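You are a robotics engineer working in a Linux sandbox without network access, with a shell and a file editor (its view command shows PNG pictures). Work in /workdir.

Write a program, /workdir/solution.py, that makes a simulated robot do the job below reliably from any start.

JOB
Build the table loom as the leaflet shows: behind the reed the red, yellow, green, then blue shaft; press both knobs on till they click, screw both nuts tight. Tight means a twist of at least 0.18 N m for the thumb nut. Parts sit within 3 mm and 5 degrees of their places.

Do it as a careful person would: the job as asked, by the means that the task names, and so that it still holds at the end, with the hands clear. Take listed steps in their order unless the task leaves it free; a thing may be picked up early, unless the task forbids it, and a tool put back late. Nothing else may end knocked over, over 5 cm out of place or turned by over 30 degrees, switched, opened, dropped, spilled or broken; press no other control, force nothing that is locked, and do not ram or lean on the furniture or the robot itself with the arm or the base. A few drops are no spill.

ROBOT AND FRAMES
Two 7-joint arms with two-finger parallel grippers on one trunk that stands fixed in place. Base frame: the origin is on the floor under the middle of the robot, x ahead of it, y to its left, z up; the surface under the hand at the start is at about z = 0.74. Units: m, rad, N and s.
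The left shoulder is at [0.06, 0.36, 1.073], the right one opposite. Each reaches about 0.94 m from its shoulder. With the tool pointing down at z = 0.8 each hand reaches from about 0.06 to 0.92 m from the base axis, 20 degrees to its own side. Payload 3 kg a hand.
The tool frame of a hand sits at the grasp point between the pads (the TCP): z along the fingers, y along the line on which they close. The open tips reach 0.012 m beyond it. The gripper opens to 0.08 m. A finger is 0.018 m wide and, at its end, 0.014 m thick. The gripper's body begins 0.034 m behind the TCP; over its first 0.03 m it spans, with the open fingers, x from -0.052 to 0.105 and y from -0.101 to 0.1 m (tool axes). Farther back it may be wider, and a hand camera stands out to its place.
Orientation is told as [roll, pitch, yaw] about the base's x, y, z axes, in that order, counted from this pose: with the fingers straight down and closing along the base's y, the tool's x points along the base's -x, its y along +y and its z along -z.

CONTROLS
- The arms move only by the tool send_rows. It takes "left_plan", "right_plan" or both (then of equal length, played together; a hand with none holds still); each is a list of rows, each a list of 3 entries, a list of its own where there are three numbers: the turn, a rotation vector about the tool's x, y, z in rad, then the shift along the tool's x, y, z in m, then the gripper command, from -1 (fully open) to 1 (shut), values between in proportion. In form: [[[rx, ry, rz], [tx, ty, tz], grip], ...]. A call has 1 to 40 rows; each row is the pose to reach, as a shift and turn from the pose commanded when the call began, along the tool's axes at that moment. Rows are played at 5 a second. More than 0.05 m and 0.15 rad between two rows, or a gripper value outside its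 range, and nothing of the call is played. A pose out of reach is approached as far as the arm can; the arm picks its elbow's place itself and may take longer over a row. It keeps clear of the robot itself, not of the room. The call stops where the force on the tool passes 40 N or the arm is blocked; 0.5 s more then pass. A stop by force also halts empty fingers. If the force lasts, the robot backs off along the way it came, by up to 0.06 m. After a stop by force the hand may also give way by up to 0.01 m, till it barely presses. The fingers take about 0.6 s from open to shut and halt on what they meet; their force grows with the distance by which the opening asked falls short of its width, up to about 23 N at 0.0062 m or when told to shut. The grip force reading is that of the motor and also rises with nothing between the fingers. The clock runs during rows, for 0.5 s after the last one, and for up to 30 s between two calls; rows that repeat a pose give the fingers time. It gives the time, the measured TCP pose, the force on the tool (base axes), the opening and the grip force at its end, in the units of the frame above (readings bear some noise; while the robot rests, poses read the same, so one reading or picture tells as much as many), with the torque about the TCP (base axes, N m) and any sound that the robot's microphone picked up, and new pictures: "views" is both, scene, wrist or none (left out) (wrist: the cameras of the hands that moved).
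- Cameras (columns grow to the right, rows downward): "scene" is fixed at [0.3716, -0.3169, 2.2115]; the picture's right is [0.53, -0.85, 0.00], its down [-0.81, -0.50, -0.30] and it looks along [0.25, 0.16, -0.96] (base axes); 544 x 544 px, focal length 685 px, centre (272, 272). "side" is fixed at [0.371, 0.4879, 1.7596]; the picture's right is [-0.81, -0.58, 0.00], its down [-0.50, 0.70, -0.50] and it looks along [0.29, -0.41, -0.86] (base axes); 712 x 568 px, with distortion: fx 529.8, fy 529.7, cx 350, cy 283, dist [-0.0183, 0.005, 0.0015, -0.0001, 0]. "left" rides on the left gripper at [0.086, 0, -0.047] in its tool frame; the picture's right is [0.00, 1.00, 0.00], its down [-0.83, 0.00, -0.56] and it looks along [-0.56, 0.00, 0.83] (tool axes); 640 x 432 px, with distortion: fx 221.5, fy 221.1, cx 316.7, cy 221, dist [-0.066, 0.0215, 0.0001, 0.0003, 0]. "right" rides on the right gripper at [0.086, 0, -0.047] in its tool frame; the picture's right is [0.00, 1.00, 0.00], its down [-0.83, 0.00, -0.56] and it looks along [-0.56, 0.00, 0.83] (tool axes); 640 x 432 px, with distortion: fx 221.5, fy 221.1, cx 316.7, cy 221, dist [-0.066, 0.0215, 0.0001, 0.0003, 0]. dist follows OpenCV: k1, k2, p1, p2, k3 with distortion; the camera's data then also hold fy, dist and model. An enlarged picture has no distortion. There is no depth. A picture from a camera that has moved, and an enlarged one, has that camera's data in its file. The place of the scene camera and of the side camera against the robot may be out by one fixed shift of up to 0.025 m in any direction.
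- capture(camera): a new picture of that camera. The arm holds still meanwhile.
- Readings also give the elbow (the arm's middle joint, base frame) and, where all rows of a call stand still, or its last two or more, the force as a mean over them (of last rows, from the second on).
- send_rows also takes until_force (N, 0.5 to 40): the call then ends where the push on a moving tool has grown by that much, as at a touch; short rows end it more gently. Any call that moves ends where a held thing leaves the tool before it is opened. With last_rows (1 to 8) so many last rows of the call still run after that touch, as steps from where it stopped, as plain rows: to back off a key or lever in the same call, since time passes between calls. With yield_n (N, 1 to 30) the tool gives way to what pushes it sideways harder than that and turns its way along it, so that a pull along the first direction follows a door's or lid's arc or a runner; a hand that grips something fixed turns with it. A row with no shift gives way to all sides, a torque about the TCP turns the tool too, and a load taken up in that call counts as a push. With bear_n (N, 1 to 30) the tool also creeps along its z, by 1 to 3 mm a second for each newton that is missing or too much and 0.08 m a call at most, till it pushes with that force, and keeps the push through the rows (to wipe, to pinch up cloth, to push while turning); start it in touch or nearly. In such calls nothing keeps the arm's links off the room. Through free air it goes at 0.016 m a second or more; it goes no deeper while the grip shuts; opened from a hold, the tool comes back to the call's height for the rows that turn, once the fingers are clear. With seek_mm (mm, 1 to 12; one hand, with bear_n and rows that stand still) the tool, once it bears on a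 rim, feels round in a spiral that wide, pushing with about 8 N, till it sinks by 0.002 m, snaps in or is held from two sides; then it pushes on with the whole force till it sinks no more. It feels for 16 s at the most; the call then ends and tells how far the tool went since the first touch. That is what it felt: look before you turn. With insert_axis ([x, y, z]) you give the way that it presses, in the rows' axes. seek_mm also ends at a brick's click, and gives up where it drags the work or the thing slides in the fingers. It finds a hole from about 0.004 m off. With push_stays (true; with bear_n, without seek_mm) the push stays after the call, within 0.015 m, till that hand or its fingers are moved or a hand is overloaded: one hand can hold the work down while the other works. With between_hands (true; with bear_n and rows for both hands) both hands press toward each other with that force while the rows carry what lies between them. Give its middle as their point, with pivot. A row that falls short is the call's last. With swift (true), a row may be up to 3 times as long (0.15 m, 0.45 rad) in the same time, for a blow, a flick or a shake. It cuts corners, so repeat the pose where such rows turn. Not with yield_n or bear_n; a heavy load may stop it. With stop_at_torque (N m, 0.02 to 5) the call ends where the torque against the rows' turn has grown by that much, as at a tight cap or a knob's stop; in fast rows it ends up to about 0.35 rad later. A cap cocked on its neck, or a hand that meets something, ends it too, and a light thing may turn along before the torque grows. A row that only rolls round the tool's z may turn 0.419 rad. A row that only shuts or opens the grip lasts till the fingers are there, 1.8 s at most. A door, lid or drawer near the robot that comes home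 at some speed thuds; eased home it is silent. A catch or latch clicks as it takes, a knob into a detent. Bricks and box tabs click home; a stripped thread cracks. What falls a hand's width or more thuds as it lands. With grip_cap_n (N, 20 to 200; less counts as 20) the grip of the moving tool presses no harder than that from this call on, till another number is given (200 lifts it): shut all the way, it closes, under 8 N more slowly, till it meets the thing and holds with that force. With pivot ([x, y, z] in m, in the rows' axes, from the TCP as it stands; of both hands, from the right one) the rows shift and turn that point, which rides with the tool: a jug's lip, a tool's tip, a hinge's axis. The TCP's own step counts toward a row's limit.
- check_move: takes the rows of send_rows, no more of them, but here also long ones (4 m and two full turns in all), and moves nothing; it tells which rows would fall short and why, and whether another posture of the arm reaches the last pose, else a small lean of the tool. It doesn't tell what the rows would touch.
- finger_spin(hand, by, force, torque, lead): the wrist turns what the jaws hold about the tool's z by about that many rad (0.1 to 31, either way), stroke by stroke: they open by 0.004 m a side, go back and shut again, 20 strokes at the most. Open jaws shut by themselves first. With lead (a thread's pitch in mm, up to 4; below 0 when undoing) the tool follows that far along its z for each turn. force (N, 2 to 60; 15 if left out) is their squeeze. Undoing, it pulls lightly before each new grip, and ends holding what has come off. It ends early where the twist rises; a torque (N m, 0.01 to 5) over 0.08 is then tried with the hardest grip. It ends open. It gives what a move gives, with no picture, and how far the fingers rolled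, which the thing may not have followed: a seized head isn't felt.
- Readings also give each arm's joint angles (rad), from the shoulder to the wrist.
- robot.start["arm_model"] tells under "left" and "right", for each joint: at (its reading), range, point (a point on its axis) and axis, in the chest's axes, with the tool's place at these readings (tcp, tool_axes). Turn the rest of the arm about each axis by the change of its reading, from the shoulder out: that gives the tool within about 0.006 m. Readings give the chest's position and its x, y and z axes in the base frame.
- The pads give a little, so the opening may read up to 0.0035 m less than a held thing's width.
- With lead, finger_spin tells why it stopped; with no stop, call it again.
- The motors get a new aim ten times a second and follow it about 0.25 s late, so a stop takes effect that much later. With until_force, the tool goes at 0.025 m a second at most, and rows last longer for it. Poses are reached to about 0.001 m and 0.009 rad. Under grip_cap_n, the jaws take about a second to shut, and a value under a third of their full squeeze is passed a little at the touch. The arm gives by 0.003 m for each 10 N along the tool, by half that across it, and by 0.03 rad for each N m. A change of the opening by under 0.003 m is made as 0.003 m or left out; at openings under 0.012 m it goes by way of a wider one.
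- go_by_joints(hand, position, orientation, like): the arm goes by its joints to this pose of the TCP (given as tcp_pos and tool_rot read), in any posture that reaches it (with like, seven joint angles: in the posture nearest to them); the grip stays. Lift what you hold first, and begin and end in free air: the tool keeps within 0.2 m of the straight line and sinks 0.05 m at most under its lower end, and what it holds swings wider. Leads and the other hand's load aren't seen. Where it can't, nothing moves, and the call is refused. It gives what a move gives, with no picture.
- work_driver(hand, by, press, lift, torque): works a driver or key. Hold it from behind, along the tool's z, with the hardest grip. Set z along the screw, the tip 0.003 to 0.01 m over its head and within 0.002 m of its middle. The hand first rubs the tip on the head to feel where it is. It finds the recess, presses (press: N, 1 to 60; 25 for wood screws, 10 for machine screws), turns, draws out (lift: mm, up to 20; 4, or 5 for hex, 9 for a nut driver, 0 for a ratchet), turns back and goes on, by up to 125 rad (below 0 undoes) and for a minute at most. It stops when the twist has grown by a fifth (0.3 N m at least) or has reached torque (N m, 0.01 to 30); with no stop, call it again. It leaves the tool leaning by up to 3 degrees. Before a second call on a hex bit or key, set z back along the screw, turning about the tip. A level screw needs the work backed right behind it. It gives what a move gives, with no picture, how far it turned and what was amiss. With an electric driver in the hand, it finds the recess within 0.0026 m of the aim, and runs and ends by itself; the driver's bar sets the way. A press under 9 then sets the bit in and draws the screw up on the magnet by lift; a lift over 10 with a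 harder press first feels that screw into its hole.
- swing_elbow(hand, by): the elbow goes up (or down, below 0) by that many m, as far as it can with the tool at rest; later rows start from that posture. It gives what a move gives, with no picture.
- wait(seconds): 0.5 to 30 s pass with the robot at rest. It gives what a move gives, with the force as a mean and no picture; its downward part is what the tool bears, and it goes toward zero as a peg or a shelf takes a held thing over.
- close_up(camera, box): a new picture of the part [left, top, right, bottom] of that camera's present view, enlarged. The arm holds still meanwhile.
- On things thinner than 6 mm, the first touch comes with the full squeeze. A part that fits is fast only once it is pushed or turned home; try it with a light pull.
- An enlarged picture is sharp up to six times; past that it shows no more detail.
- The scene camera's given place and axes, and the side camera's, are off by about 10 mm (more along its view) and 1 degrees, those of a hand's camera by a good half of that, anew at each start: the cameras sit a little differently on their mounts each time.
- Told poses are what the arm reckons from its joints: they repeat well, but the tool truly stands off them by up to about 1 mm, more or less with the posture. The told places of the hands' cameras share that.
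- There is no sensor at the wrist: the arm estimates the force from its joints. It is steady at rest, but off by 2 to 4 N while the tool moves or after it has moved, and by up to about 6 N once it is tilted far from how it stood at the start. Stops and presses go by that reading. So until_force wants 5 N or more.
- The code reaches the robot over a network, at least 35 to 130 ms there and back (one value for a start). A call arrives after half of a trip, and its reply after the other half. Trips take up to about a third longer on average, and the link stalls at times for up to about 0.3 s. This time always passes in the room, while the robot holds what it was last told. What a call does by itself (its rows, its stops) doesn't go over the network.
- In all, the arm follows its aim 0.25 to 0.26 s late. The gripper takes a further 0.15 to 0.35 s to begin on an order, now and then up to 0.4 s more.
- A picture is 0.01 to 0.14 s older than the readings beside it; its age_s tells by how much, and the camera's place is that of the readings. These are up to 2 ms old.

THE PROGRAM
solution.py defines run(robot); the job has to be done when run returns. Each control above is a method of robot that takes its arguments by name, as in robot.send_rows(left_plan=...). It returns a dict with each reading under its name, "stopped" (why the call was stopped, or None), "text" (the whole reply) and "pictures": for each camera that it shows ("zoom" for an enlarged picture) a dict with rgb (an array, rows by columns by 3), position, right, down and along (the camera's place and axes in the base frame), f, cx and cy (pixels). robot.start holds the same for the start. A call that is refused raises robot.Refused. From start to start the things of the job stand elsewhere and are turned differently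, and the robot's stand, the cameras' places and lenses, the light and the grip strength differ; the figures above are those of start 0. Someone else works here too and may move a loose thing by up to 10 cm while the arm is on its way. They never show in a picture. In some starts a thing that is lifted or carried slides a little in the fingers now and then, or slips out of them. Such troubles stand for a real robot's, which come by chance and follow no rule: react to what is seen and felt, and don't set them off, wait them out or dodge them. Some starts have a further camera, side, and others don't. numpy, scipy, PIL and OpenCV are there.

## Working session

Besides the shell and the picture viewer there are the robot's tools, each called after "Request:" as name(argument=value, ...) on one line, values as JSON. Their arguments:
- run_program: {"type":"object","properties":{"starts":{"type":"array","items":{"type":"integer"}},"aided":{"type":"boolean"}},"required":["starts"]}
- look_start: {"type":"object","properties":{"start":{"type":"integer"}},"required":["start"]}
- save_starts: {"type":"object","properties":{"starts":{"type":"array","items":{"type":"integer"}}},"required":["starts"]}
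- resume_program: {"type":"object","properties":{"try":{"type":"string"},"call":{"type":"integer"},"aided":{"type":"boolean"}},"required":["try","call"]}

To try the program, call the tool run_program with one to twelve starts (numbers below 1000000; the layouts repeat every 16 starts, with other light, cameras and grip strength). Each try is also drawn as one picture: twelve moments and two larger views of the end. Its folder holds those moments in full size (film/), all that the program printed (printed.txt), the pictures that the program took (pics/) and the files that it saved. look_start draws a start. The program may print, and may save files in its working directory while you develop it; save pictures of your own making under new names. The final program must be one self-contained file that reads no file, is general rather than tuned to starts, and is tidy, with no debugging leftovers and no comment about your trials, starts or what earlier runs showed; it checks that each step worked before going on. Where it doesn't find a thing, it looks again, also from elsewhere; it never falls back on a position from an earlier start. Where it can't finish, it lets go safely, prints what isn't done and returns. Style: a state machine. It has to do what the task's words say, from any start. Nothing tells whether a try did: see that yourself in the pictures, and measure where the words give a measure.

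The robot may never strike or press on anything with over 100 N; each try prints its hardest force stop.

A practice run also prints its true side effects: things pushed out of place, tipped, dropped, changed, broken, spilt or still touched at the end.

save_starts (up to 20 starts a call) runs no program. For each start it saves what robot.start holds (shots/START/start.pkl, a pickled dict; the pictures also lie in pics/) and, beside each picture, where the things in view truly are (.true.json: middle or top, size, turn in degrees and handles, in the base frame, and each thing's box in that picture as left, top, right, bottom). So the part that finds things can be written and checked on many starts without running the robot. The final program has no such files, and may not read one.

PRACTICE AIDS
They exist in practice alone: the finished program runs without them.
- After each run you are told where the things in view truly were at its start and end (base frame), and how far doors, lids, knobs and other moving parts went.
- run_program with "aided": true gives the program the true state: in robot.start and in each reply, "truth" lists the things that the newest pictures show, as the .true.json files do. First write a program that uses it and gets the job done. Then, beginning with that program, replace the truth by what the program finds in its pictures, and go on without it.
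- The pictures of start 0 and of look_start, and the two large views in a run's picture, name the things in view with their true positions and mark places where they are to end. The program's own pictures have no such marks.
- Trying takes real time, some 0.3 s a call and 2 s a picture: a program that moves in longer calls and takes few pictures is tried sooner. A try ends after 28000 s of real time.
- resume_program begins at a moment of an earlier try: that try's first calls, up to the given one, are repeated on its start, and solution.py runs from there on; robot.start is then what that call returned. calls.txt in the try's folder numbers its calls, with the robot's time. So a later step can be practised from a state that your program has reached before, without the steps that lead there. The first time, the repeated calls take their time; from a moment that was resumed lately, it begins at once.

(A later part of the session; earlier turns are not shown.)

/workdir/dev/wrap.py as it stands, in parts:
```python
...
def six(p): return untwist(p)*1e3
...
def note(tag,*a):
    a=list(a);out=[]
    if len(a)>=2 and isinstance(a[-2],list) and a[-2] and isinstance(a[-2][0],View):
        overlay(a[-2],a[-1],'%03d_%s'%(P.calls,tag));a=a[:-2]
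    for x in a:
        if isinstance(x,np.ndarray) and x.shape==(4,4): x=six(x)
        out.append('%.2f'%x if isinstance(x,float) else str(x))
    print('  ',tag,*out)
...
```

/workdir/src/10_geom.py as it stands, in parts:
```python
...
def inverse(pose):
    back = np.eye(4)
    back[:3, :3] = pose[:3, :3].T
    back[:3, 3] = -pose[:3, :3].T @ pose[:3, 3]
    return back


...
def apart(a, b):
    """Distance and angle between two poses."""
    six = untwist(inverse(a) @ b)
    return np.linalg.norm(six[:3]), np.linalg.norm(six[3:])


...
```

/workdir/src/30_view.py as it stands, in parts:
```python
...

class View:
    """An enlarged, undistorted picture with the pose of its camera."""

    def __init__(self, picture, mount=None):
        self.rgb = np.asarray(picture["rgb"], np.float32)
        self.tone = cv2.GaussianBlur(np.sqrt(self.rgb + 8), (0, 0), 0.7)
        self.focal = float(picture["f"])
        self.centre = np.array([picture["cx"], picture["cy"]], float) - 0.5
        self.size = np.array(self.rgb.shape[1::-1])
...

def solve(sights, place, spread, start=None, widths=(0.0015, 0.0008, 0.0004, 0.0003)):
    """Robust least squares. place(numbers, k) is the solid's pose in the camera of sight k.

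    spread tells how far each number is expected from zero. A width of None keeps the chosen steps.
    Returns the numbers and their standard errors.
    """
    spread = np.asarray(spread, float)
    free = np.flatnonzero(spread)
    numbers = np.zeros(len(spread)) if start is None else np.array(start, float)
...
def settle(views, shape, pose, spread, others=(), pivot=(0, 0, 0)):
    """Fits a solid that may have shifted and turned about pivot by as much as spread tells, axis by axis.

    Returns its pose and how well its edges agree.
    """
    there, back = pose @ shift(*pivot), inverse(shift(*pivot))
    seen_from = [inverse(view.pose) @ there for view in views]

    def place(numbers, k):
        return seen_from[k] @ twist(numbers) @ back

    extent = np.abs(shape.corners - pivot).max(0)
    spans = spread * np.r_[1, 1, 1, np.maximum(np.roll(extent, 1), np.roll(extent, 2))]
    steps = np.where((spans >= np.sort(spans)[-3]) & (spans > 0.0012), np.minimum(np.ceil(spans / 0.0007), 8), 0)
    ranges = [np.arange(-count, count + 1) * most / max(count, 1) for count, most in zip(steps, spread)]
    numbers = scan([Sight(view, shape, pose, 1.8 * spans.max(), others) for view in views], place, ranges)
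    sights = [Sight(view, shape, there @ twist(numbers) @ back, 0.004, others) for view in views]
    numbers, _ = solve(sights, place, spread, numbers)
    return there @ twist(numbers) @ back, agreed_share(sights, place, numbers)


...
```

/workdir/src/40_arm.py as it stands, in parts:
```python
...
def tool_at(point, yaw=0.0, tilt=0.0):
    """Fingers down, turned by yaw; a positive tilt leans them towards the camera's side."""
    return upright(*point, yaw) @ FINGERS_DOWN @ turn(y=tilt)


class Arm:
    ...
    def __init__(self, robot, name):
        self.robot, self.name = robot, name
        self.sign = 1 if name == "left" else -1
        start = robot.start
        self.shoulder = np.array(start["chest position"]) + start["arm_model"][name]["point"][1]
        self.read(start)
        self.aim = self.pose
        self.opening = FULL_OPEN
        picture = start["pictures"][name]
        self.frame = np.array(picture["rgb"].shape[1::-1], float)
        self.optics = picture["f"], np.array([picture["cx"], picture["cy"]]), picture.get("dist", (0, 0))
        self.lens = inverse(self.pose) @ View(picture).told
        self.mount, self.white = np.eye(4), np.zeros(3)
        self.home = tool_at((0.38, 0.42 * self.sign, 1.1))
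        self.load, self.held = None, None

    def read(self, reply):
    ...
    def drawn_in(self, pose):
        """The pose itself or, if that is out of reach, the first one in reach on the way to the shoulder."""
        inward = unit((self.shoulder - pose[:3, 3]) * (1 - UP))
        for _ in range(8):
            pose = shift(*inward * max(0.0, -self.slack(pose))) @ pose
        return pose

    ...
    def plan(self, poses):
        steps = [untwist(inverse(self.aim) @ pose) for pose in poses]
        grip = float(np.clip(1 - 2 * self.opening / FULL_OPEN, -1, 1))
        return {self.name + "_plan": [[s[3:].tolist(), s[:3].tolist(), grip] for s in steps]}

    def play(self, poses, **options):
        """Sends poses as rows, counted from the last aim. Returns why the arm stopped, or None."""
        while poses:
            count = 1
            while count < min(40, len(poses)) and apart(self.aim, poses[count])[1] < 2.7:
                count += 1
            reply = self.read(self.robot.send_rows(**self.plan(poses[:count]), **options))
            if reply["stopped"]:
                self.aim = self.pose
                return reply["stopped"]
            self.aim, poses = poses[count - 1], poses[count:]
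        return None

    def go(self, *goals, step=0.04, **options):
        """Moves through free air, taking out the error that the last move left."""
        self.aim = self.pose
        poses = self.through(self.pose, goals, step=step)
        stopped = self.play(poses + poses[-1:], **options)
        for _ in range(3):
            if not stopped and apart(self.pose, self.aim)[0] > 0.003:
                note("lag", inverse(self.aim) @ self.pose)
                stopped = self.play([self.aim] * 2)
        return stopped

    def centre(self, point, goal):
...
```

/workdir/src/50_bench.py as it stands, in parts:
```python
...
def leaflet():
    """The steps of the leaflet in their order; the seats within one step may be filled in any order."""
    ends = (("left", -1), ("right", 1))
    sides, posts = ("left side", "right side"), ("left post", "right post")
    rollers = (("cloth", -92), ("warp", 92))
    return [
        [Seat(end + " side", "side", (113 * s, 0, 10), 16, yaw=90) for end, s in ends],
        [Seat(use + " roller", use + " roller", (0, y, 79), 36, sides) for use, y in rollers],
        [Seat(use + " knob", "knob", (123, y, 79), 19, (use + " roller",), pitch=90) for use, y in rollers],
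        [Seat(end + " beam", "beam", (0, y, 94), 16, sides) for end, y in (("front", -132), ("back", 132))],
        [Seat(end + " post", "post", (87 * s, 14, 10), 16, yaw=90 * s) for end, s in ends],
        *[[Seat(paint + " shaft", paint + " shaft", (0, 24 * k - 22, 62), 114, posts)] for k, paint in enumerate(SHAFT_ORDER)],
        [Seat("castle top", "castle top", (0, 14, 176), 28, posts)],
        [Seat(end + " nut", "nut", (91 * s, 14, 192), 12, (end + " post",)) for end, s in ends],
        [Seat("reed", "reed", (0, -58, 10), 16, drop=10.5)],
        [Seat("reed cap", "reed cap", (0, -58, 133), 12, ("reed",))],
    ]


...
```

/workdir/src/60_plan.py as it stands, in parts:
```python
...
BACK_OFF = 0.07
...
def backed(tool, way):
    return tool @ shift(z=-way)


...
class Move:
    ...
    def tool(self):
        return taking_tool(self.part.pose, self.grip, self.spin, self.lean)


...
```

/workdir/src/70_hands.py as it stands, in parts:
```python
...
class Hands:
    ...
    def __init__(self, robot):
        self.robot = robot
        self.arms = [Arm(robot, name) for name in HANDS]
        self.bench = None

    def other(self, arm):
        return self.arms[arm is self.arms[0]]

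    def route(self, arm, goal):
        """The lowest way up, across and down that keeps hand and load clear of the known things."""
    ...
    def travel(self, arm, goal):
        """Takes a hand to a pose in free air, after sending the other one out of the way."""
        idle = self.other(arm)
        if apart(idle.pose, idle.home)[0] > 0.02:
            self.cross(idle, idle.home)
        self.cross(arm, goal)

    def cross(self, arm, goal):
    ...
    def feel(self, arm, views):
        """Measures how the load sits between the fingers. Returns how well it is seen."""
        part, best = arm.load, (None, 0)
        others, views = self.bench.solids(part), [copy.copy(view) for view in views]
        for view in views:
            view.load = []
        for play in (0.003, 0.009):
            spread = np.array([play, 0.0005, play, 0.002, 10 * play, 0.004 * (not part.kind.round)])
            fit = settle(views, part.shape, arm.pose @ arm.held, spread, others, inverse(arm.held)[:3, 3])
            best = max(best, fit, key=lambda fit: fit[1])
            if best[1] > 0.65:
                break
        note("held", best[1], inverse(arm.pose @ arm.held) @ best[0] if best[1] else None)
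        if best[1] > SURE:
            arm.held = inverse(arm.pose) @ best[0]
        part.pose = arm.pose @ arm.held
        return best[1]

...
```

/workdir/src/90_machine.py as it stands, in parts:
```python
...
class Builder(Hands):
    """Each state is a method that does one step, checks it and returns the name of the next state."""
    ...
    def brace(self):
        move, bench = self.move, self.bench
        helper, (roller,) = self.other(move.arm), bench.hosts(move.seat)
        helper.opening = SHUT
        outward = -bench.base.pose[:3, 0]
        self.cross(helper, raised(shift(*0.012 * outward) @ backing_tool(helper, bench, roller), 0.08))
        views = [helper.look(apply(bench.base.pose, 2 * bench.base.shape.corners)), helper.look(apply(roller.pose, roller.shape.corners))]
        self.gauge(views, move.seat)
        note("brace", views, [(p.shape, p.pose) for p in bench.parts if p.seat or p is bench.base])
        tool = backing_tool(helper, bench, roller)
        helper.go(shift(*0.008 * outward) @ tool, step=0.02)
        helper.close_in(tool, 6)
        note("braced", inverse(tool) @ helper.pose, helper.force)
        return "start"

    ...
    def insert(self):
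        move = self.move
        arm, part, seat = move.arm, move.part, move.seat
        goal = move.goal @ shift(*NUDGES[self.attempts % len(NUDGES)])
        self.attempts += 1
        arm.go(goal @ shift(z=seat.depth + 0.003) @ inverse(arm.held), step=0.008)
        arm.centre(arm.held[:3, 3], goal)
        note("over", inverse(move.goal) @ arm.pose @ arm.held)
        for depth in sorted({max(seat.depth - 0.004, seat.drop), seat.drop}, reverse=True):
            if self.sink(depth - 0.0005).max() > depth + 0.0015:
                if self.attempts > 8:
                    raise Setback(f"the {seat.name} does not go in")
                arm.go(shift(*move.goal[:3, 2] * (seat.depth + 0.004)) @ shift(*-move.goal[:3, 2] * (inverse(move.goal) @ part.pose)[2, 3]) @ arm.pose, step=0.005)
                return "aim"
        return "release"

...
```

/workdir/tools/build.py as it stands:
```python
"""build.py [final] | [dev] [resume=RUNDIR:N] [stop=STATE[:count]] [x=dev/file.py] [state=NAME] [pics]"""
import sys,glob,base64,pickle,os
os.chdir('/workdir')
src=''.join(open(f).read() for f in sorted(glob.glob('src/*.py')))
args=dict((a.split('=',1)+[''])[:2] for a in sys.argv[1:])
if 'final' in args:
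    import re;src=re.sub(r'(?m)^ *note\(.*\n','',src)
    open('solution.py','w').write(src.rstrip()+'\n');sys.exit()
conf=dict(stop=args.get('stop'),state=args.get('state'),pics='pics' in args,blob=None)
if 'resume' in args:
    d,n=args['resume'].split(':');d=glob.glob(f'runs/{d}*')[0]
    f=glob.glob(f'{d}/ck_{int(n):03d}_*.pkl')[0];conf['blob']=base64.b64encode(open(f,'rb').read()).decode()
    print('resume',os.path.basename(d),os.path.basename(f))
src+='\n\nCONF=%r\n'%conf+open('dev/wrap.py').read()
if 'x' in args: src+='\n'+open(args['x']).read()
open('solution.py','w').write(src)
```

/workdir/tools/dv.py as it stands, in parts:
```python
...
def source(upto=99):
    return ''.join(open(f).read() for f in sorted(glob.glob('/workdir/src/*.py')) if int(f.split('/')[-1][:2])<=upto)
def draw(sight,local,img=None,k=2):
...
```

```bash
cd /workdir && head -22 runs/027_start1/printed.txt; cat > dev/x2.py <<'E'
def sight(self):
    move=self.move;arm=move.arm
    print(six(arm.pose),six(arm.aim))
    arm.read(self.robot.wait(seconds=0.5));print(six(arm.pose))
    goal=arm.drawn_in(backed(move.tool(),BACK_OFF))
    self.cross(self.other(arm),self.other(arm).home)
    arm.read(self.robot.wait(seconds=0.5));print(six(arm.pose))
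    R=self.route(arm,goal)
    for r in R:
        arm.go(r);print(six(r),six(inverse(r)@arm.pose))
    arm.go(r);print(six(r),six(inverse(r)@arm.pose))
    return 'done'
Builder.sight=sight
E
python tools/build.py resume=025:85 x=dev/x2.py
```

```text
[68] aim c272 t0 
   held 0.96 [ 0.2 -0.2 -1.7  0.  -3.4 -1.6]
   held 0.96 [  0.9  -0.1   1.   -0.  -25.7   3.1]
   base 0.81 [ 3.3  1.3 -0.1 -0.2  0.4 19.7]
   host 0.89 [ -0.6  -0.5   0.1 -11.1  -6.9   1. ]
   host 0.77 [-1.  -0.   0.2 -3.7 -2.9 -1.9]
   aim
   goal [-0.4 -1.3  0.8  0.   0.   0. ]
[69] insert c281 t447 
   over [-0.1 -0.2 19.6  5.2  1.7  0.2]
   held 0.93 [-0.5  0.  -1.2 -0.  19.9 -1.3]
   sink False [-0.3 -0.3 10.   5.1 23.6  1.9] [13.1  6.8] [ 1.5  2.3 -0.5]
   held 0.93 [ 0.   0.1  0.4 -0.  -1.  -1.6]
   sink False [ 0.2 -0.1  1.4  7.1  8.6 -0.3] [2.5 0.2] [-0.1  1.4  2.5]
[70] aim c288 t454 
   held 0.99 [ 0.2 -0.2 -0.4  0.  -0.4 -0.9]
   held 1.00 [ 0.2  0.3  0.7 -0.  -3.7  0.5]
   base 0.84 [ 0.4 -0.1  0.  -1.4 -1.5 -0.6]
   host 0.88 [-0.6 -0.4 -0.  -8.8 -8.5 -1. ]
   host 0.80 [-1.2  0.1  0.2 -2.  -4.3 -0.5]
   aim
   goal [-0.3 -1.6  0.9  0.   0.   0.9]
resume 025_start1 ck_085_sight_call341.pkl
```

Request:
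resume_program(try="025_start1", call=341)

```text
start 1: the program ran to its end; ended at 517 s after 10 calls; force stops 0; side effects: none; picture: runs/028_start1/film.png
truly, at the start (base frame, m): loom base middle [0.784, -0.063, 0.753], turned -92.0 degrees; loom side middle [0.788, 0.372, 0.79], turned -92.0 degrees; breast beam middle [0.839, 0.122, 0.753], turned -175.0 degrees; castle post middle [0.906, -0.457, 0.837], turned -95.0 degrees; loom side middle [0.737, 0.483, 0.79], turned -85.0 degrees; breast beam middle [0.759, 0.174, 0.753], turned 4.0 degrees; castle post middle [0.867, -0.557, 0.837], turned -68.0 degrees; cloth roller middle [0.588, -0.373, 0.761], turned 0.0 degrees; warp roller middle [0.662, -0.373, 0.761], turned 180.0 degrees; red heddle shaft middle [0.84, -0.34, 0.797], turned -90.0 degrees; yellow heddle shaft middle [0.756, -0.34, 0.797], turned -90.0 degrees; green heddle shaft middle [0.882, -0.34, 0.797], turned -90.0 degrees; blue heddle shaft middle [0.798, -0.34, 0.797], turned -90.0 degrees; loom reed middle [0.924, -0.34, 0.812], turned -90.0 degrees; reed cap middle [0.813, 0.244, 0.752], turned -2.0 degrees; castle top middle [0.83, 0.307, 0.748], turned -4.0 degrees
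truly, at the end (base frame, m): loom base middle [0.616, -0.061, 0.752], turned -88.0 degrees; loom side middle [0.613, 0.052, 0.799], turned -88.0 degrees; breast beam middle [0.483, -0.064, 0.845], turned 92.0 degrees; castle post middle [0.906, -0.457, 0.837], turned -95.0 degrees; loom side middle [0.619, -0.173, 0.799], turned -88.0 degrees; breast beam middle [0.748, -0.057, 0.847], turned -88.0 degrees; castle post middle [0.867, -0.557, 0.837], turned -68.0 degrees; cloth roller middle [0.524, -0.073, 0.817], turned 1.0 degrees; warp roller middle [0.708, -0.067, 0.819], turned -178.0 degrees; red heddle shaft middle [0.84, -0.34, 0.797], turned -90.0 degrees; yellow heddle shaft middle [0.756, -0.34, 0.797], turned -90.0 degrees; green heddle shaft middle [0.882, -0.34, 0.797], turned -90.0 degrees; blue heddle shaft middle [0.798, -0.34, 0.797], turned -90.0 degrees; loom reed middle [0.924, -0.34, 0.812], turned -90.0 degrees; reed cap middle [0.813, 0.244, 0.752], turned -2.0 degrees; castle top middle [0.83, 0.307, 0.748], turned -4.0 degrees
[85] sight c341 t0 left post r
[ 379.5 -420.2 1100.3   -3.1 3136.6   -6.3] [ 380.  -420.  1100.     0.  3141.6    0. ]
[ 379.5 -433.8 1100.1   -7.8 3134.6   -3.1]
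   lag [-0.6  1.5 -2.6  7.  -2.   2. ]
   lag [-0.6  1.5 -2.7  5.  -1.   2. ]
   lag [-0.6  1.5 -2.7  5.  -1.   2. ]
[ 379.4 -433.8 1100.1   -6.3 3134.6   -3.1]
[ 379.4 -433.8 1100.1   -6.3 3134.6   -3.1] [ 0.  0.  0. -0. -0. -1.]
[ 830.1 -571.8  995.2 -566.2 2915.    46.4] [ 0.3 -0.1  0.1  3.3  1.6  2.8]
[ 830.1 -571.8  965.2 -566.2 2915.    46.4] [-0.2 -0.5  0.9 -5.7 -3.4 -3.1]
[ 830.1 -571.8  965.2 -566.2 2915.    46.4] [-0.5 -0.1 -0.9  2.3  0.6 -3.1]
```

```bash
cd /workdir && python - <<'E'
def sub(p,*pairs):
    s=open('/workdir/src/'+p).read()
    for a,b in pairs:
        assert a in s,(p,a)
        s=s.replace(a,b)
    open('/workdir/src/'+p,'w').write(s)
sub('40_arm.py',('''        for _ in range(3):
            if not stopped and apart(self.pose, self.aim)[0] > 0.003:
                note("lag", inverse(self.aim) @ self.pose)
                stopped = self.play([self.aim] * 2)
        return stopped
''','''        if not stopped and 0.002 < apart(self.pose, goals[-1])[0] < 0.03:
            self.aim = self.pose
            stopped = self.play([goals[-1]] * 2, **options)
        return stopped
'''),
('''            reply = self.read(self.robot.send_rows(**self.plan(poses[:count]), **options))
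''','''            reply = self.read(self.robot.send_rows(**self.plan(poses[:count]), **options))
            self.other.read(reply)
'''),
("        self.load, self.held = None, None\n","        self.load, self.held, self.other = None, None, None\n"),
("(0.38, 0.42 * self.sign, 1.1)","(0.36, 0.5 * self.sign, 1.1)"))
sub('70_hands.py',('''        self.bench = None

    def other(self, arm):
        return self.arms[arm is self.arms[0]]
''','''        self.arms[0].other, self.arms[1].other = self.arms[::-1]
        self.bench = None
'''),("self.other(arm)","arm.other"),("apart(idle.pose, idle.home)[0] > 0.02","apart(idle.pose, idle.home)[0] > 0.05"),
('''        part, best = arm.load, (None, 0)
''','''        part, best = arm.load, (None, -1)
'''),
('''        for play in (0.003, 0.009):
            spread = np.array([play, 0.0005, play, 0.002, 10 * play, 0.004 * (not part.kind.round)])
            fit = settle(views, part.shape, arm.pose @ arm.held, spread, others, inverse(arm.held)[:3, 3])
            best = max(best, fit, key=lambda fit: fit[1])
            if best[1] > 0.65:
                break
''','''        for play in (0.0005, 0.003, 0.009):
            spread = np.array([play, 0.0003, play, 0.002, 10 * play, 0.003 * (not part.kind.round)])
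            fit = settle(views, part.shape, arm.pose @ arm.held, spread, others, inverse(arm.held)[:3, 3])
            best = fit if fit[1] > best[1] + 0.08 else best
            if best[1] > 0.85:
                break
'''))
sub('30_view.py',('''    numbers, _ = solve(sights, place, spread, numbers)
''','''    numbers, _ = solve(sights, place, spread, numbers, np.minimum(NARROWING, max(spread[:3])))
'''),("widths=(0.0015, 0.0008, 0.0004, 0.0003)","widths=NARROWING"),
("class View:","NARROWING = (0.0015, 0.0008, 0.0004, 0.0003)\n\n\nclass View:"))
sub('90_machine.py',("self.other(move.arm)","move.arm.other"),("self.other(arm)","arm.other"),
("max(seat.depth - 0.004, seat.drop)","max(seat.depth - 0.006, seat.drop)"),("> depth + 0.0015","> depth + 0.003"))
sub('50_bench.py',('(0, y, 94), 16, sides','(0, y, 94), 10, sides'))
E
cat > dev/x3.py <<'E'
_l=loads
def loads(b,r):
    o=_l(b,r);A=o[0].arms
    A[0].other,A[1].other=A[::-1]
    for a in A:a.home=tool_at((0.36, 0.5 * a.sign, 1.1))
    return o
E
python tools/build.py resume=027:80 stop=screw x=dev/x3.py
```

```text
resume 027_start1 ck_080_choose_call338.pkl
```

Request:
resume_program(try="027_start1", call=338)

```text
start 1: the program crashed; ended at 600 s after 103 calls; force stops 0; side effects: loom post1 is still touched; picture: runs/029_start1/film.png
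truly, at the start (base frame, m): loom base middle [0.784, -0.063, 0.753], turned -92.0 degrees; loom side middle [0.788, 0.372, 0.79], turned -92.0 degrees; breast beam middle [0.839, 0.122, 0.753], turned -175.0 degrees; castle post middle [0.906, -0.457, 0.837], turned -95.0 degrees; loom side middle [0.737, 0.483, 0.79], turned -85.0 degrees; breast beam middle [0.759, 0.174, 0.753], turned 4.0 degrees; castle post middle [0.867, -0.557, 0.837], turned -68.0 degrees; cloth roller middle [0.588, -0.373, 0.761], turned 0.0 degrees; warp roller middle [0.662, -0.373, 0.761], turned 180.0 degrees; red heddle shaft middle [0.84, -0.34, 0.797], turned -90.0 degrees; yellow heddle shaft middle [0.756, -0.34, 0.797], turned -90.0 degrees; green heddle shaft middle [0.882, -0.34, 0.797], turned -90.0 degrees; blue heddle shaft middle [0.798, -0.34, 0.797], turned -90.0 degrees; loom reed middle [0.924, -0.34, 0.812], turned -90.0 degrees; reed cap middle [0.813, 0.244, 0.752], turned -2.0 degrees; castle top middle [0.83, 0.307, 0.748], turned -4.0 degrees
truly, at the end (base frame, m): loom base middle [0.616, -0.061, 0.752], turned -88.0 degrees; loom side middle [0.612, 0.053, 0.799], turned -88.0 degrees; breast beam middle [0.484, -0.065, 0.845], turned 92.0 degrees; castle post middle [0.906, -0.457, 0.837], turned -95.0 degrees; loom side middle [0.619, -0.173, 0.799], turned -88.0 degrees; breast beam middle [0.747, -0.056, 0.847], turned -88.0 degrees; castle post middle [0.631, 0.026, 0.863], turned 92.0 degrees; cloth roller middle [0.524, -0.073, 0.817], turned 1.0 degrees; warp roller middle [0.708, -0.067, 0.819], turned -178.0 degrees; red heddle shaft middle [0.84, -0.34, 0.797], turned -90.0 degrees; yellow heddle shaft middle [0.756, -0.34, 0.797], turned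 -90.0 degrees; green heddle shaft middle [0.882, -0.34, 0.797], turned -90.0 degrees; blue heddle shaft middle [0.798, -0.34, 0.797], turned -90.0 degrees; loom reed middle [0.924, -0.34, 0.812], turned -90.0 degrees; reed cap middle [0.813, 0.244, 0.752], turned -2.0 degrees; castle top middle [0.83, 0.307, 0.748], turned -4.0 degrees
-0.3  0.4  0.1  0.6]
   aim
   goal [ 0.  0.  0. -0.  0.  0.]
[91] insert c384 t555 
   over [ 0.2 -0.7 18.2  0.3  1.8 -4.6]
   held 0.91 [-0.  -0.3 -0.  -0.7  1.3  0.2]
   sink True [ 0.2 -0.4 14.5  1.6  3.1 -2. ] [14.7 14.3] [ 0.2 -0.4 -1.4]
[92] aim c391 t562 
   held 0.87 [-0.2  0.2 -0.1  0.4  0.4 -0.2]
   base 0.81 [-0.7  0.3  0.7 -0.1 -0.7  0.9]
   aim
   goal [0. 0. 0. 0. 0. 0.]
[93] insert c396 t564 
   over [ 0.6  0.4 19.8 -0.6 -3.4  3.5]
   held 0.92 [-0.   0.1  0.2 -0.1  0.8  0.1]
   sink True [ 0.1  0.4 14.3 -0.7 -2.6  4.6] [14.1 14.4] [ 0.  -0.5 -2.1]
[94] aim c402 t570 
   held 0.84 [ 0.2 -0.  -0.1 -0.3 -0.7  0.1]
   base 0.87 [ 0.7 -0.5 -0.6  0.1  0.4 -1.7]
   aim
   goal [0. 0. 0. 0. 0. 0.]
[95] insert c407 t573 
   over [-1.3  0.4 19.4 -0.6  3.6  3.4]
   held 0.92 [-0.3  0.3  0.1  0.4  1.9 -0. ]
   sink True [-1.4  0.4 14.4 -0.2  3.5  3.4] [14.5 14.2] [ 0.4 -0.6 -2. ]
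[96] aim c414 t580 
   held 0.85 [ 0.  -0.1 -0.1 -0.2 -0.3  0.4]
   base 0.72 [-0.6  0.5  0.5 -0.2 -0.3  0.9]
   aim
   goal [0. 0. 0. 0. 0. 0.]
[97] insert c419 t583 
   over [ 0.2  0.  18.7 -0.7 -0.5  3. ]
   held 0.89 [-0.2  0.  -0.2  0.1  1.1 -0.1]
   sink True [-0.3 -0.4 13.9 -0.6  0.5  2.9] [14.  13.9] [ 0.3 -1.1 -1.4]
[98] aim c423 t587 
   held 0.85 [ 0.1 -0.2  0.1 -0.1  0.3 -0. ]
   base 0.84 [ 0.5 -0.5 -0.5  0.1  0.5 -0.8]
   aim
   goal [ 0.  0.  0. -0.  0.  0.]
[99] insert c428 t590 
   over [ 0.1  0.  19.1 -0.3 -5.2 -5.3]
   held 0.90 [-0.  -0.2  0.1 -0.1  0.4 -0.2]
   sink True [-0.4 -0.3 14.5  1.6  0.2 -5.1] [14.5 14.5] [-1.5 -0.8 -0.6]
[100] aim c433 t595 
   held 0.88 [-0.1 -0.1  0.2 -0.3  1.   0.4]
   base 0.81 [-0.2  0.1  0.2 -0.2 -0.3 -1.2]
   aim
   goal [0. 0. 0. 0. 0. 0.]
[101] insert c438 t598 
   over [-0.1  0.6 19.2 -1.  -2.6  5.1]
   held 0.91 [-0.3 -0.1 -0.  -0.3  3.   0.1]
   sink True [ 0.6  0.9 14.6  0.7 -1.6  5.5] [14.5 14.6] [-1.  -1.7 -1.6]
Traceback (most recent call last):
  File "solution.py", line 1737, in run
    try: b.run(state)
         ~~~~~^^^^^^^
  File "solution.py", line 1649, in run
    state = getattr(self, state)()
  File "solution.py", line 1732, in g
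    return f(self)
  File "solution.py", line 1624, in insert
    raise Setback(f"the {seat.name} does not go in")
<run_path>.Setback: the left post does not go in
```

```bash
cd /workdir && ls && wc -l src/*.py dev/*.py tools/*.py
```

```text
dev
pics
runs
shots
solution.py
src
start0
tmp
tools
    82 src/10_geom.py
   152 src/20_shape.py
    46 src/25_parts.py
   216 src/30_view.py
   239 src/35_find.py
   188 src/40_arm.py
   111 src/50_bench.py
   228 src/60_plan.py
   179 src/70_hands.py
   212 src/90_machine.py
    14 dev/c1.py
    31 dev/c2.py
    18 dev/e1.py
    44 dev/e2.py
    36 dev/e3.py
    54 dev/e4.py
    37 dev/f1.py
    21 dev/f2.py
    79 dev/lib0.py
    22 dev/m1.py
    20 dev/m2.py
    51 dev/m3.py
    28 dev/m4.py
    38 dev/p1.py
     9 dev/p2.py
    29 dev/s1.py
    82 dev/wrap.py
     6 dev/x1.py
    13 dev/x2.py
     6 dev/x3.py
    16 tools/build.py
    11 tools/cam.py
    33 tools/dv.py
    15 tools/montage.py
    25 tools/rect.py
  2391 total
```

```bash
cd /workdir && cat src/00*.py src/10_geom.py src/20_shape.py src/25_parts.py 2>/dev/null
```

```text
import copy
import itertools

import cv2
import numpy as np
from scipy.spatial.transform import Rotation

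MM = 0.001
DEG = np.pi / 180
UP = np.array([0.0, 0.0, 1.0])
HANDS = ("left", "right")


# ---------------------------------------------------------------- rigid motions

def shift(x=0.0, y=0.0, z=0.0):
    pose = np.eye(4)
    pose[:3, 3] = x, y, z
    return pose


def turn(x=0.0, y=0.0, z=0.0):
    pose = np.eye(4)
    pose[:3, :3] = cv2.Rodrigues(np.array([x, y, z], float))[0]
    return pose


def twist(six):
    """The pose that shifts by the first three numbers and turns by the last three."""
    pose = turn(*six[3:])
    pose[:3, 3] = six[:3]
    return pose


def untwist(pose):
    return np.r_[pose[:3, 3], Rotation.from_matrix(pose[:3, :3]).as_rotvec()]


def inverse(pose):
    back = np.eye(4)
    back[:3, :3] = pose[:3, :3].T
    back[:3, 3] = -pose[:3, :3].T @ pose[:3, 3]
    return back


def apply(pose, points):
    return points @ pose[:3, :3].T + pose[:3, 3]


def upright(x, y, z, yaw):
    return shift(x, y, z) @ turn(z=yaw)


def yaw_of(pose):
    return np.arctan2(pose[1, 0], pose[0, 0])


def wrap(angle, period=2 * np.pi):
    return (angle + period / 2) % period - period / 2


def unit(vectors):
    return vectors / (np.linalg.norm(vectors, axis=-1, keepdims=True) + 1e-12)


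def apart(a, b):
    """Distance and angle between two poses."""
    six = untwist(inverse(a) @ b)
    return np.linalg.norm(six[:3]), np.linalg.norm(six[3:])


def around(point, half):
    """The corners of a cube about a point."""
    return np.array(list(itertools.product((-half, half), repeat=3))) + point


def blend(a, b, share):
    pose = a @ turn(*untwist(inverse(a) @ b)[3:] * share)
    pose[:3, 3] = a[:3, 3] + (b[:3, 3] - a[:3, 3]) * share
    return pose


# ---------------------------------------------------------------- solids

def block(x, y, z):
    """A box from three spans in mm; a single number is a width about zero."""
    spans = [(-s / 2, s / 2) if np.isscalar(s) else sorted(s) for s in (x, y, z)]
    return np.array(spans, float).T * MM


def rod(axis, span, diameter, at=(0, 0, 0)):
    """A cylinder along a local axis, in mm."""
    return axis, np.array(sorted(span)) * MM, diameter / 2 * MM, np.array(at, float) * MM


def along_edge(a, b):
    length = np.linalg.norm(b - a) / MM
    count = max(3, int(3.2 * np.sqrt(length)))
    inset = min(0.25, 1.0 / length)
    share = np.linspace(inset, 1 - inset, count)[:, None]
    return a + share * (b - a), np.tile(unit(b - a), (count, 1))


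def round_rim(axis, level, radius, at):
    angle = np.linspace(0, 2 * np.pi, int(12 * np.sqrt(radius / MM)), endpoint=False)[:, None]
    u, v, w = np.roll(np.eye(3), -axis - 1, axis=0)
    out = np.cos(angle) * u + np.sin(angle) * v
    return at + level * w + radius * out, np.cross(w, out)


class Shape:
    """Blocks less cuts, plus rods. Holes and printed patches add only edges; a plain solid shows only its contour."""

    def __init__(self, blocks=(), cuts=(), rods=(), holes=(), patches=(), plain=False):
        self.rods, self.plain = list(rods), plain
        edges = []
        self.boxes = np.zeros((0, 2, 3))
        if len(blocks):
            self._carve(blocks, cuts, edges)
        for axis, span, radius, at in list(rods) + list(holes):
            edges += [round_rim(axis, level, radius, at) for level in span]
        for low, high in patches:
            corners = [np.where(pick, high, low) for pick in ((0, 0, 0), (1, 0, 0), (1, 1, 0), (0, 1, 0))]
            edges += [along_edge(corners[k - 1], corners[k]) for k in range(4)]
        self.points = np.vstack([e[0] for e in edges])
        self.tangents = np.vstack([e[1] for e in edges])
        filled = list(self.boxes)
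        for axis, span, radius, at in self.rods:
            filled.append(np.array([at - radius, at + radius]))
            filled[-1][:, axis] = span
        self.filled = np.array(filled)
        self.bounds = np.array([self.filled[:, 0].min(0), self.filled[:, 1].max(0)])
        self.corners = np.array(list(itertools.product(*self.bounds.T)))

    def _carve(self, blocks, cuts, edges):
        ticks = [np.unique(np.round([b[:, k] for b in list(blocks) + list(cuts)], 7)) for k in range(3)]
        middles = np.stack(np.meshgrid(*[(t[1:] + t[:-1]) / 2 for t in ticks], indexing="ij"), -1)

        def inside(boxes):
            found = np.zeros(middles.shape[:3], bool)
            for low, high in boxes:
                found |= np.all((middles > low) & (middles < high), -1)
            return found

        solid = inside(blocks) & ~inside(cuts)
        padded = np.pad(solid, 1).astype(int)
        for axis in range(3):
            order = np.roll([0, 1, 2], -axis)
            cells = padded.transpose(order)
            crease = (cells[:, 1:, 1:] + cells[:, :-1, 1:] + cells[:, 1:, :-1] + cells[:, :-1, :-1]) % 2
            for j, k in np.argwhere(crease.any(0)):
                for run in np.flatnonzero(np.diff(crease[:, j, k])).reshape(-1, 2):
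                    ends = np.zeros((2, 3))
                    ends[:, order] = [[ticks[order[0]][i], ticks[order[1]][j], ticks[order[2]][k]] for i in run]
                    edges.append(along_edge(*ends))
        boxes, rest = [], solid.copy()
        while rest.any():
            low = np.argwhere(rest)[0]
            high = low + 1
            for axis in range(3):
                while high[axis] < solid.shape[axis]:
                    wider = high + np.eye(3, dtype=int)[axis]
                    if not solid[tuple(map(slice, low, wider))].all():
                        break
                    high = wider
            rest[tuple(map(slice, low, high))] = False
            boxes.append([[ticks[k][end[k]] for k in range(3)] for end in (low, high)])
        self.boxes = np.array(boxes)

    def outline(self, eye):
        """Points and tangents of all edges, with the flanks of the rods as seen from eye."""
        points, tangents = [self.points], [self.tangents]
        for axis, span, radius, at in self.rods:
            w = np.eye(3)[axis]
            to_eye = (eye - at) * (1 - w)
            near = min(radius / (np.linalg.norm(to_eye) + 1e-9), 1.0)
            for side in (-1, 1):
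                out = near * unit(to_eye) + side * np.sqrt(1 - near ** 2) * np.cross(w, unit(to_eye))
                flank = along_edge(*(at + radius * out + level * w for level in span))
                points.append(flank[0])
                tangents.append(flank[1])
        points, tangents = np.vstack(points), np.vstack(tangents)
        if self.plain:
            aside = 0.0004 * unit(np.cross(tangents, points - eye))
            inner = np.all([self.hides(eye, 3 * (points + side * aside) - 2 * eye) for side in (-1, 1)], 0)
            return points[~inner], tangents[~inner]
        return points, tangents

    def hides(self, eye, points, swell=-0.00015):
        """Which points lie behind or in this solid, seen from eye; all in its own frame."""
        ray = points - eye
        ray = np.where(np.abs(ray) < 1e-9, 1e-9, ray)
        low = (self.boxes[:, None, 0] - swell - eye) / ray
        high = (self.boxes[:, None, 1] + swell - eye) / ray
        enter, leave = np.minimum(low, high).max(-1), np.maximum(low, high).min(-1)
        hidden = ((enter < leave) & (enter < 1) & (leave > 0)).any(0)
        for axis, span, radius, at in self.rods:
            across = 1 - np.eye(3)[axis]
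            a, b = (ray ** 2) @ across, ray @ ((eye - at) * across)
            square = b ** 2 - a * ((eye - at) ** 2 @ across - (radius + swell) ** 2)
            root = np.sqrt(np.maximum(square, 0))
            ends = (span[:, None] + [[-swell], [swell]] - eye[axis]) / ray[:, axis]
            enter = np.maximum((-b - root) / a, ends.min(0))
            leave = np.minimum((-b + root) / a, ends.max(0))
            hidden |= (square > 0) & (enter < leave) & (enter < 1) & (leave > 0)
        return hidden


class Room:
    """The boxes of a number of placed solids, for asking how near something comes to them."""

    def __init__(self, solids):
        self.middles = np.vstack([apply(pose, shape.filled.mean(1)) for shape, pose in solids])
        self.axes = np.vstack([np.tile(pose[:3, :3].T, (len(shape.filled), 1, 1)) for shape, pose in solids])
        self.halves = np.vstack([(shape.filled[:, 1] - shape.filled[:, 0]) / 2 for shape, _ in solids])

    def gap(self, boxes, pose, most=0.04):
        """The least distance of boxes at pose from the solids, as far as a parting plane shows it."""
        middles, halves, own = apply(pose, boxes.mean(1)), (boxes[:, 1] - boxes[:, 0]) / 2, pose[:3, :3].T
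        between = self.middles[:, None] - middles
        rough = np.abs(between @ own.T) - halves - np.einsum("mj,mjk->mk", self.halves, np.abs(self.axes @ own.T))[:, None]
        solid, box = np.nonzero(rough.max(2) < most)
        if not len(solid):
            return most
        axes = self.axes[solid]
        crossed = unit(np.cross(axes[:, :, None], own).reshape(-1, 9, 3))
        normals = np.concatenate([axes, crossed], 1)
        gaps = (np.abs(np.einsum("nad,nd->na", normals, between[solid, box]))
                - np.einsum("naj,nj->na", np.abs(normals @ axes.transpose(0, 2, 1)), self.halves[solid])
                - np.einsum("naj,nj->na", np.abs(normals @ own.T), halves[box]))
        gaps[np.abs(normals).sum(2) < 0.5] = -1
        return min(most, np.maximum(gaps.max(1), rough[solid, box].max(1)).min())


# ---------------------------------------------------------------- the parts of the loom
# Each part has its origin under its middle, its length along x and its thickness along y.
# The base has x to the weaver's right and y to the back.

def pair(make):
    return [make(-1), make(1)]


def about(middle, width):
    return middle - width / 2, middle + width / 2


SHAPES = {
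    "base": Shape(
        [block(270, 324, (0, 26))],
        pair(lambda s: block(about(113 * s, 16.8), 300.8, (10, 26)))
        + pair(lambda s: block(about(87 * s, 22.8), about(14, 106.8), (10, 26)))
        + [block(170.8, about(-58, 8.8), (10, 26))],
        patches=[block(90.4, about(-143, 26.4), (26, 26))]),
    "side": Shape(
        [block(300, 16, (0, 100))],
        pair(lambda s: block(about(92 * s, 11.2), 16, (64, 100)))
        + pair(lambda s: block(about(132 * s, 17), 16, (90, 100)))),
    "beam": Shape([block(268, 16, (0, 26))], pair(lambda s: block(about(113 * s, 17), 16, (0, 6)))),
    "post": Shape(
        [block(106, 22, (0, 166))],
        [block(about(x, 7), (3.5, 11), (52, 166)) for x in (-36, -12, 12, 36)],
        [rod(2, (166, 194), 6, (0, -4, 0))]),
    "top": Shape([block(212, 44, (0, 16))], holes=pair(lambda s: rod(2, (0, 16), 7, (91 * s, 0, 0)))),
    "cap": Shape([block(190, 22, (0, 24))], [block(170.8, 8.8, (0, 12))]),
    "shaft": Shape([block(166, 6, (0, 105))], [block(141, 6, (11, 90))]),
    "reed": Shape([block(170, 8, (0, 135))], [block(146, 8, (62, 121))]),
    "roller": Shape(rods=[rod(0, (-123, 141.5), 10), rod(0, (-103, 103), 26), rod(0, (-70, 70), 31)]),
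    "knob": Shape(rods=[rod(2, (0, 8), 21.5), rod(2, (8.3, 20.9), 33), rod(2, (20, 22.8), 28.6)], plain=True),
    "nut": Shape(rods=[rod(2, (0, 6), 14.2), rod(2, (5.8, 15.2), 25.2)], holes=[rod(2, (0, 15.8), 6.8)]),
}
# The fixed stand under a part as it is delivered, and the coloured piece of a part.
RACK = Shape([block(186, 50, (-5, 15))], [block(171, 9, (0, 15))])
CRADLE = Shape(pair(lambda s: block(about(112.5 * s, 12), 74, (-21, 7)))
               + pair(lambda s: block(213, about(37 * s, 16), (-21, -15))))
STANDS = {"shaft": RACK, "reed": RACK, "roller": CRADLE}
STUB = Shape(rods=[rod(2, (-2, 18.5), 10)])
MARKS = {"shaft": Shape([block(166, 6, (90, 105))], plain=True),
         "roller": Shape(rods=[rod(0, (-70, 70), 31)], plain=True)}
```

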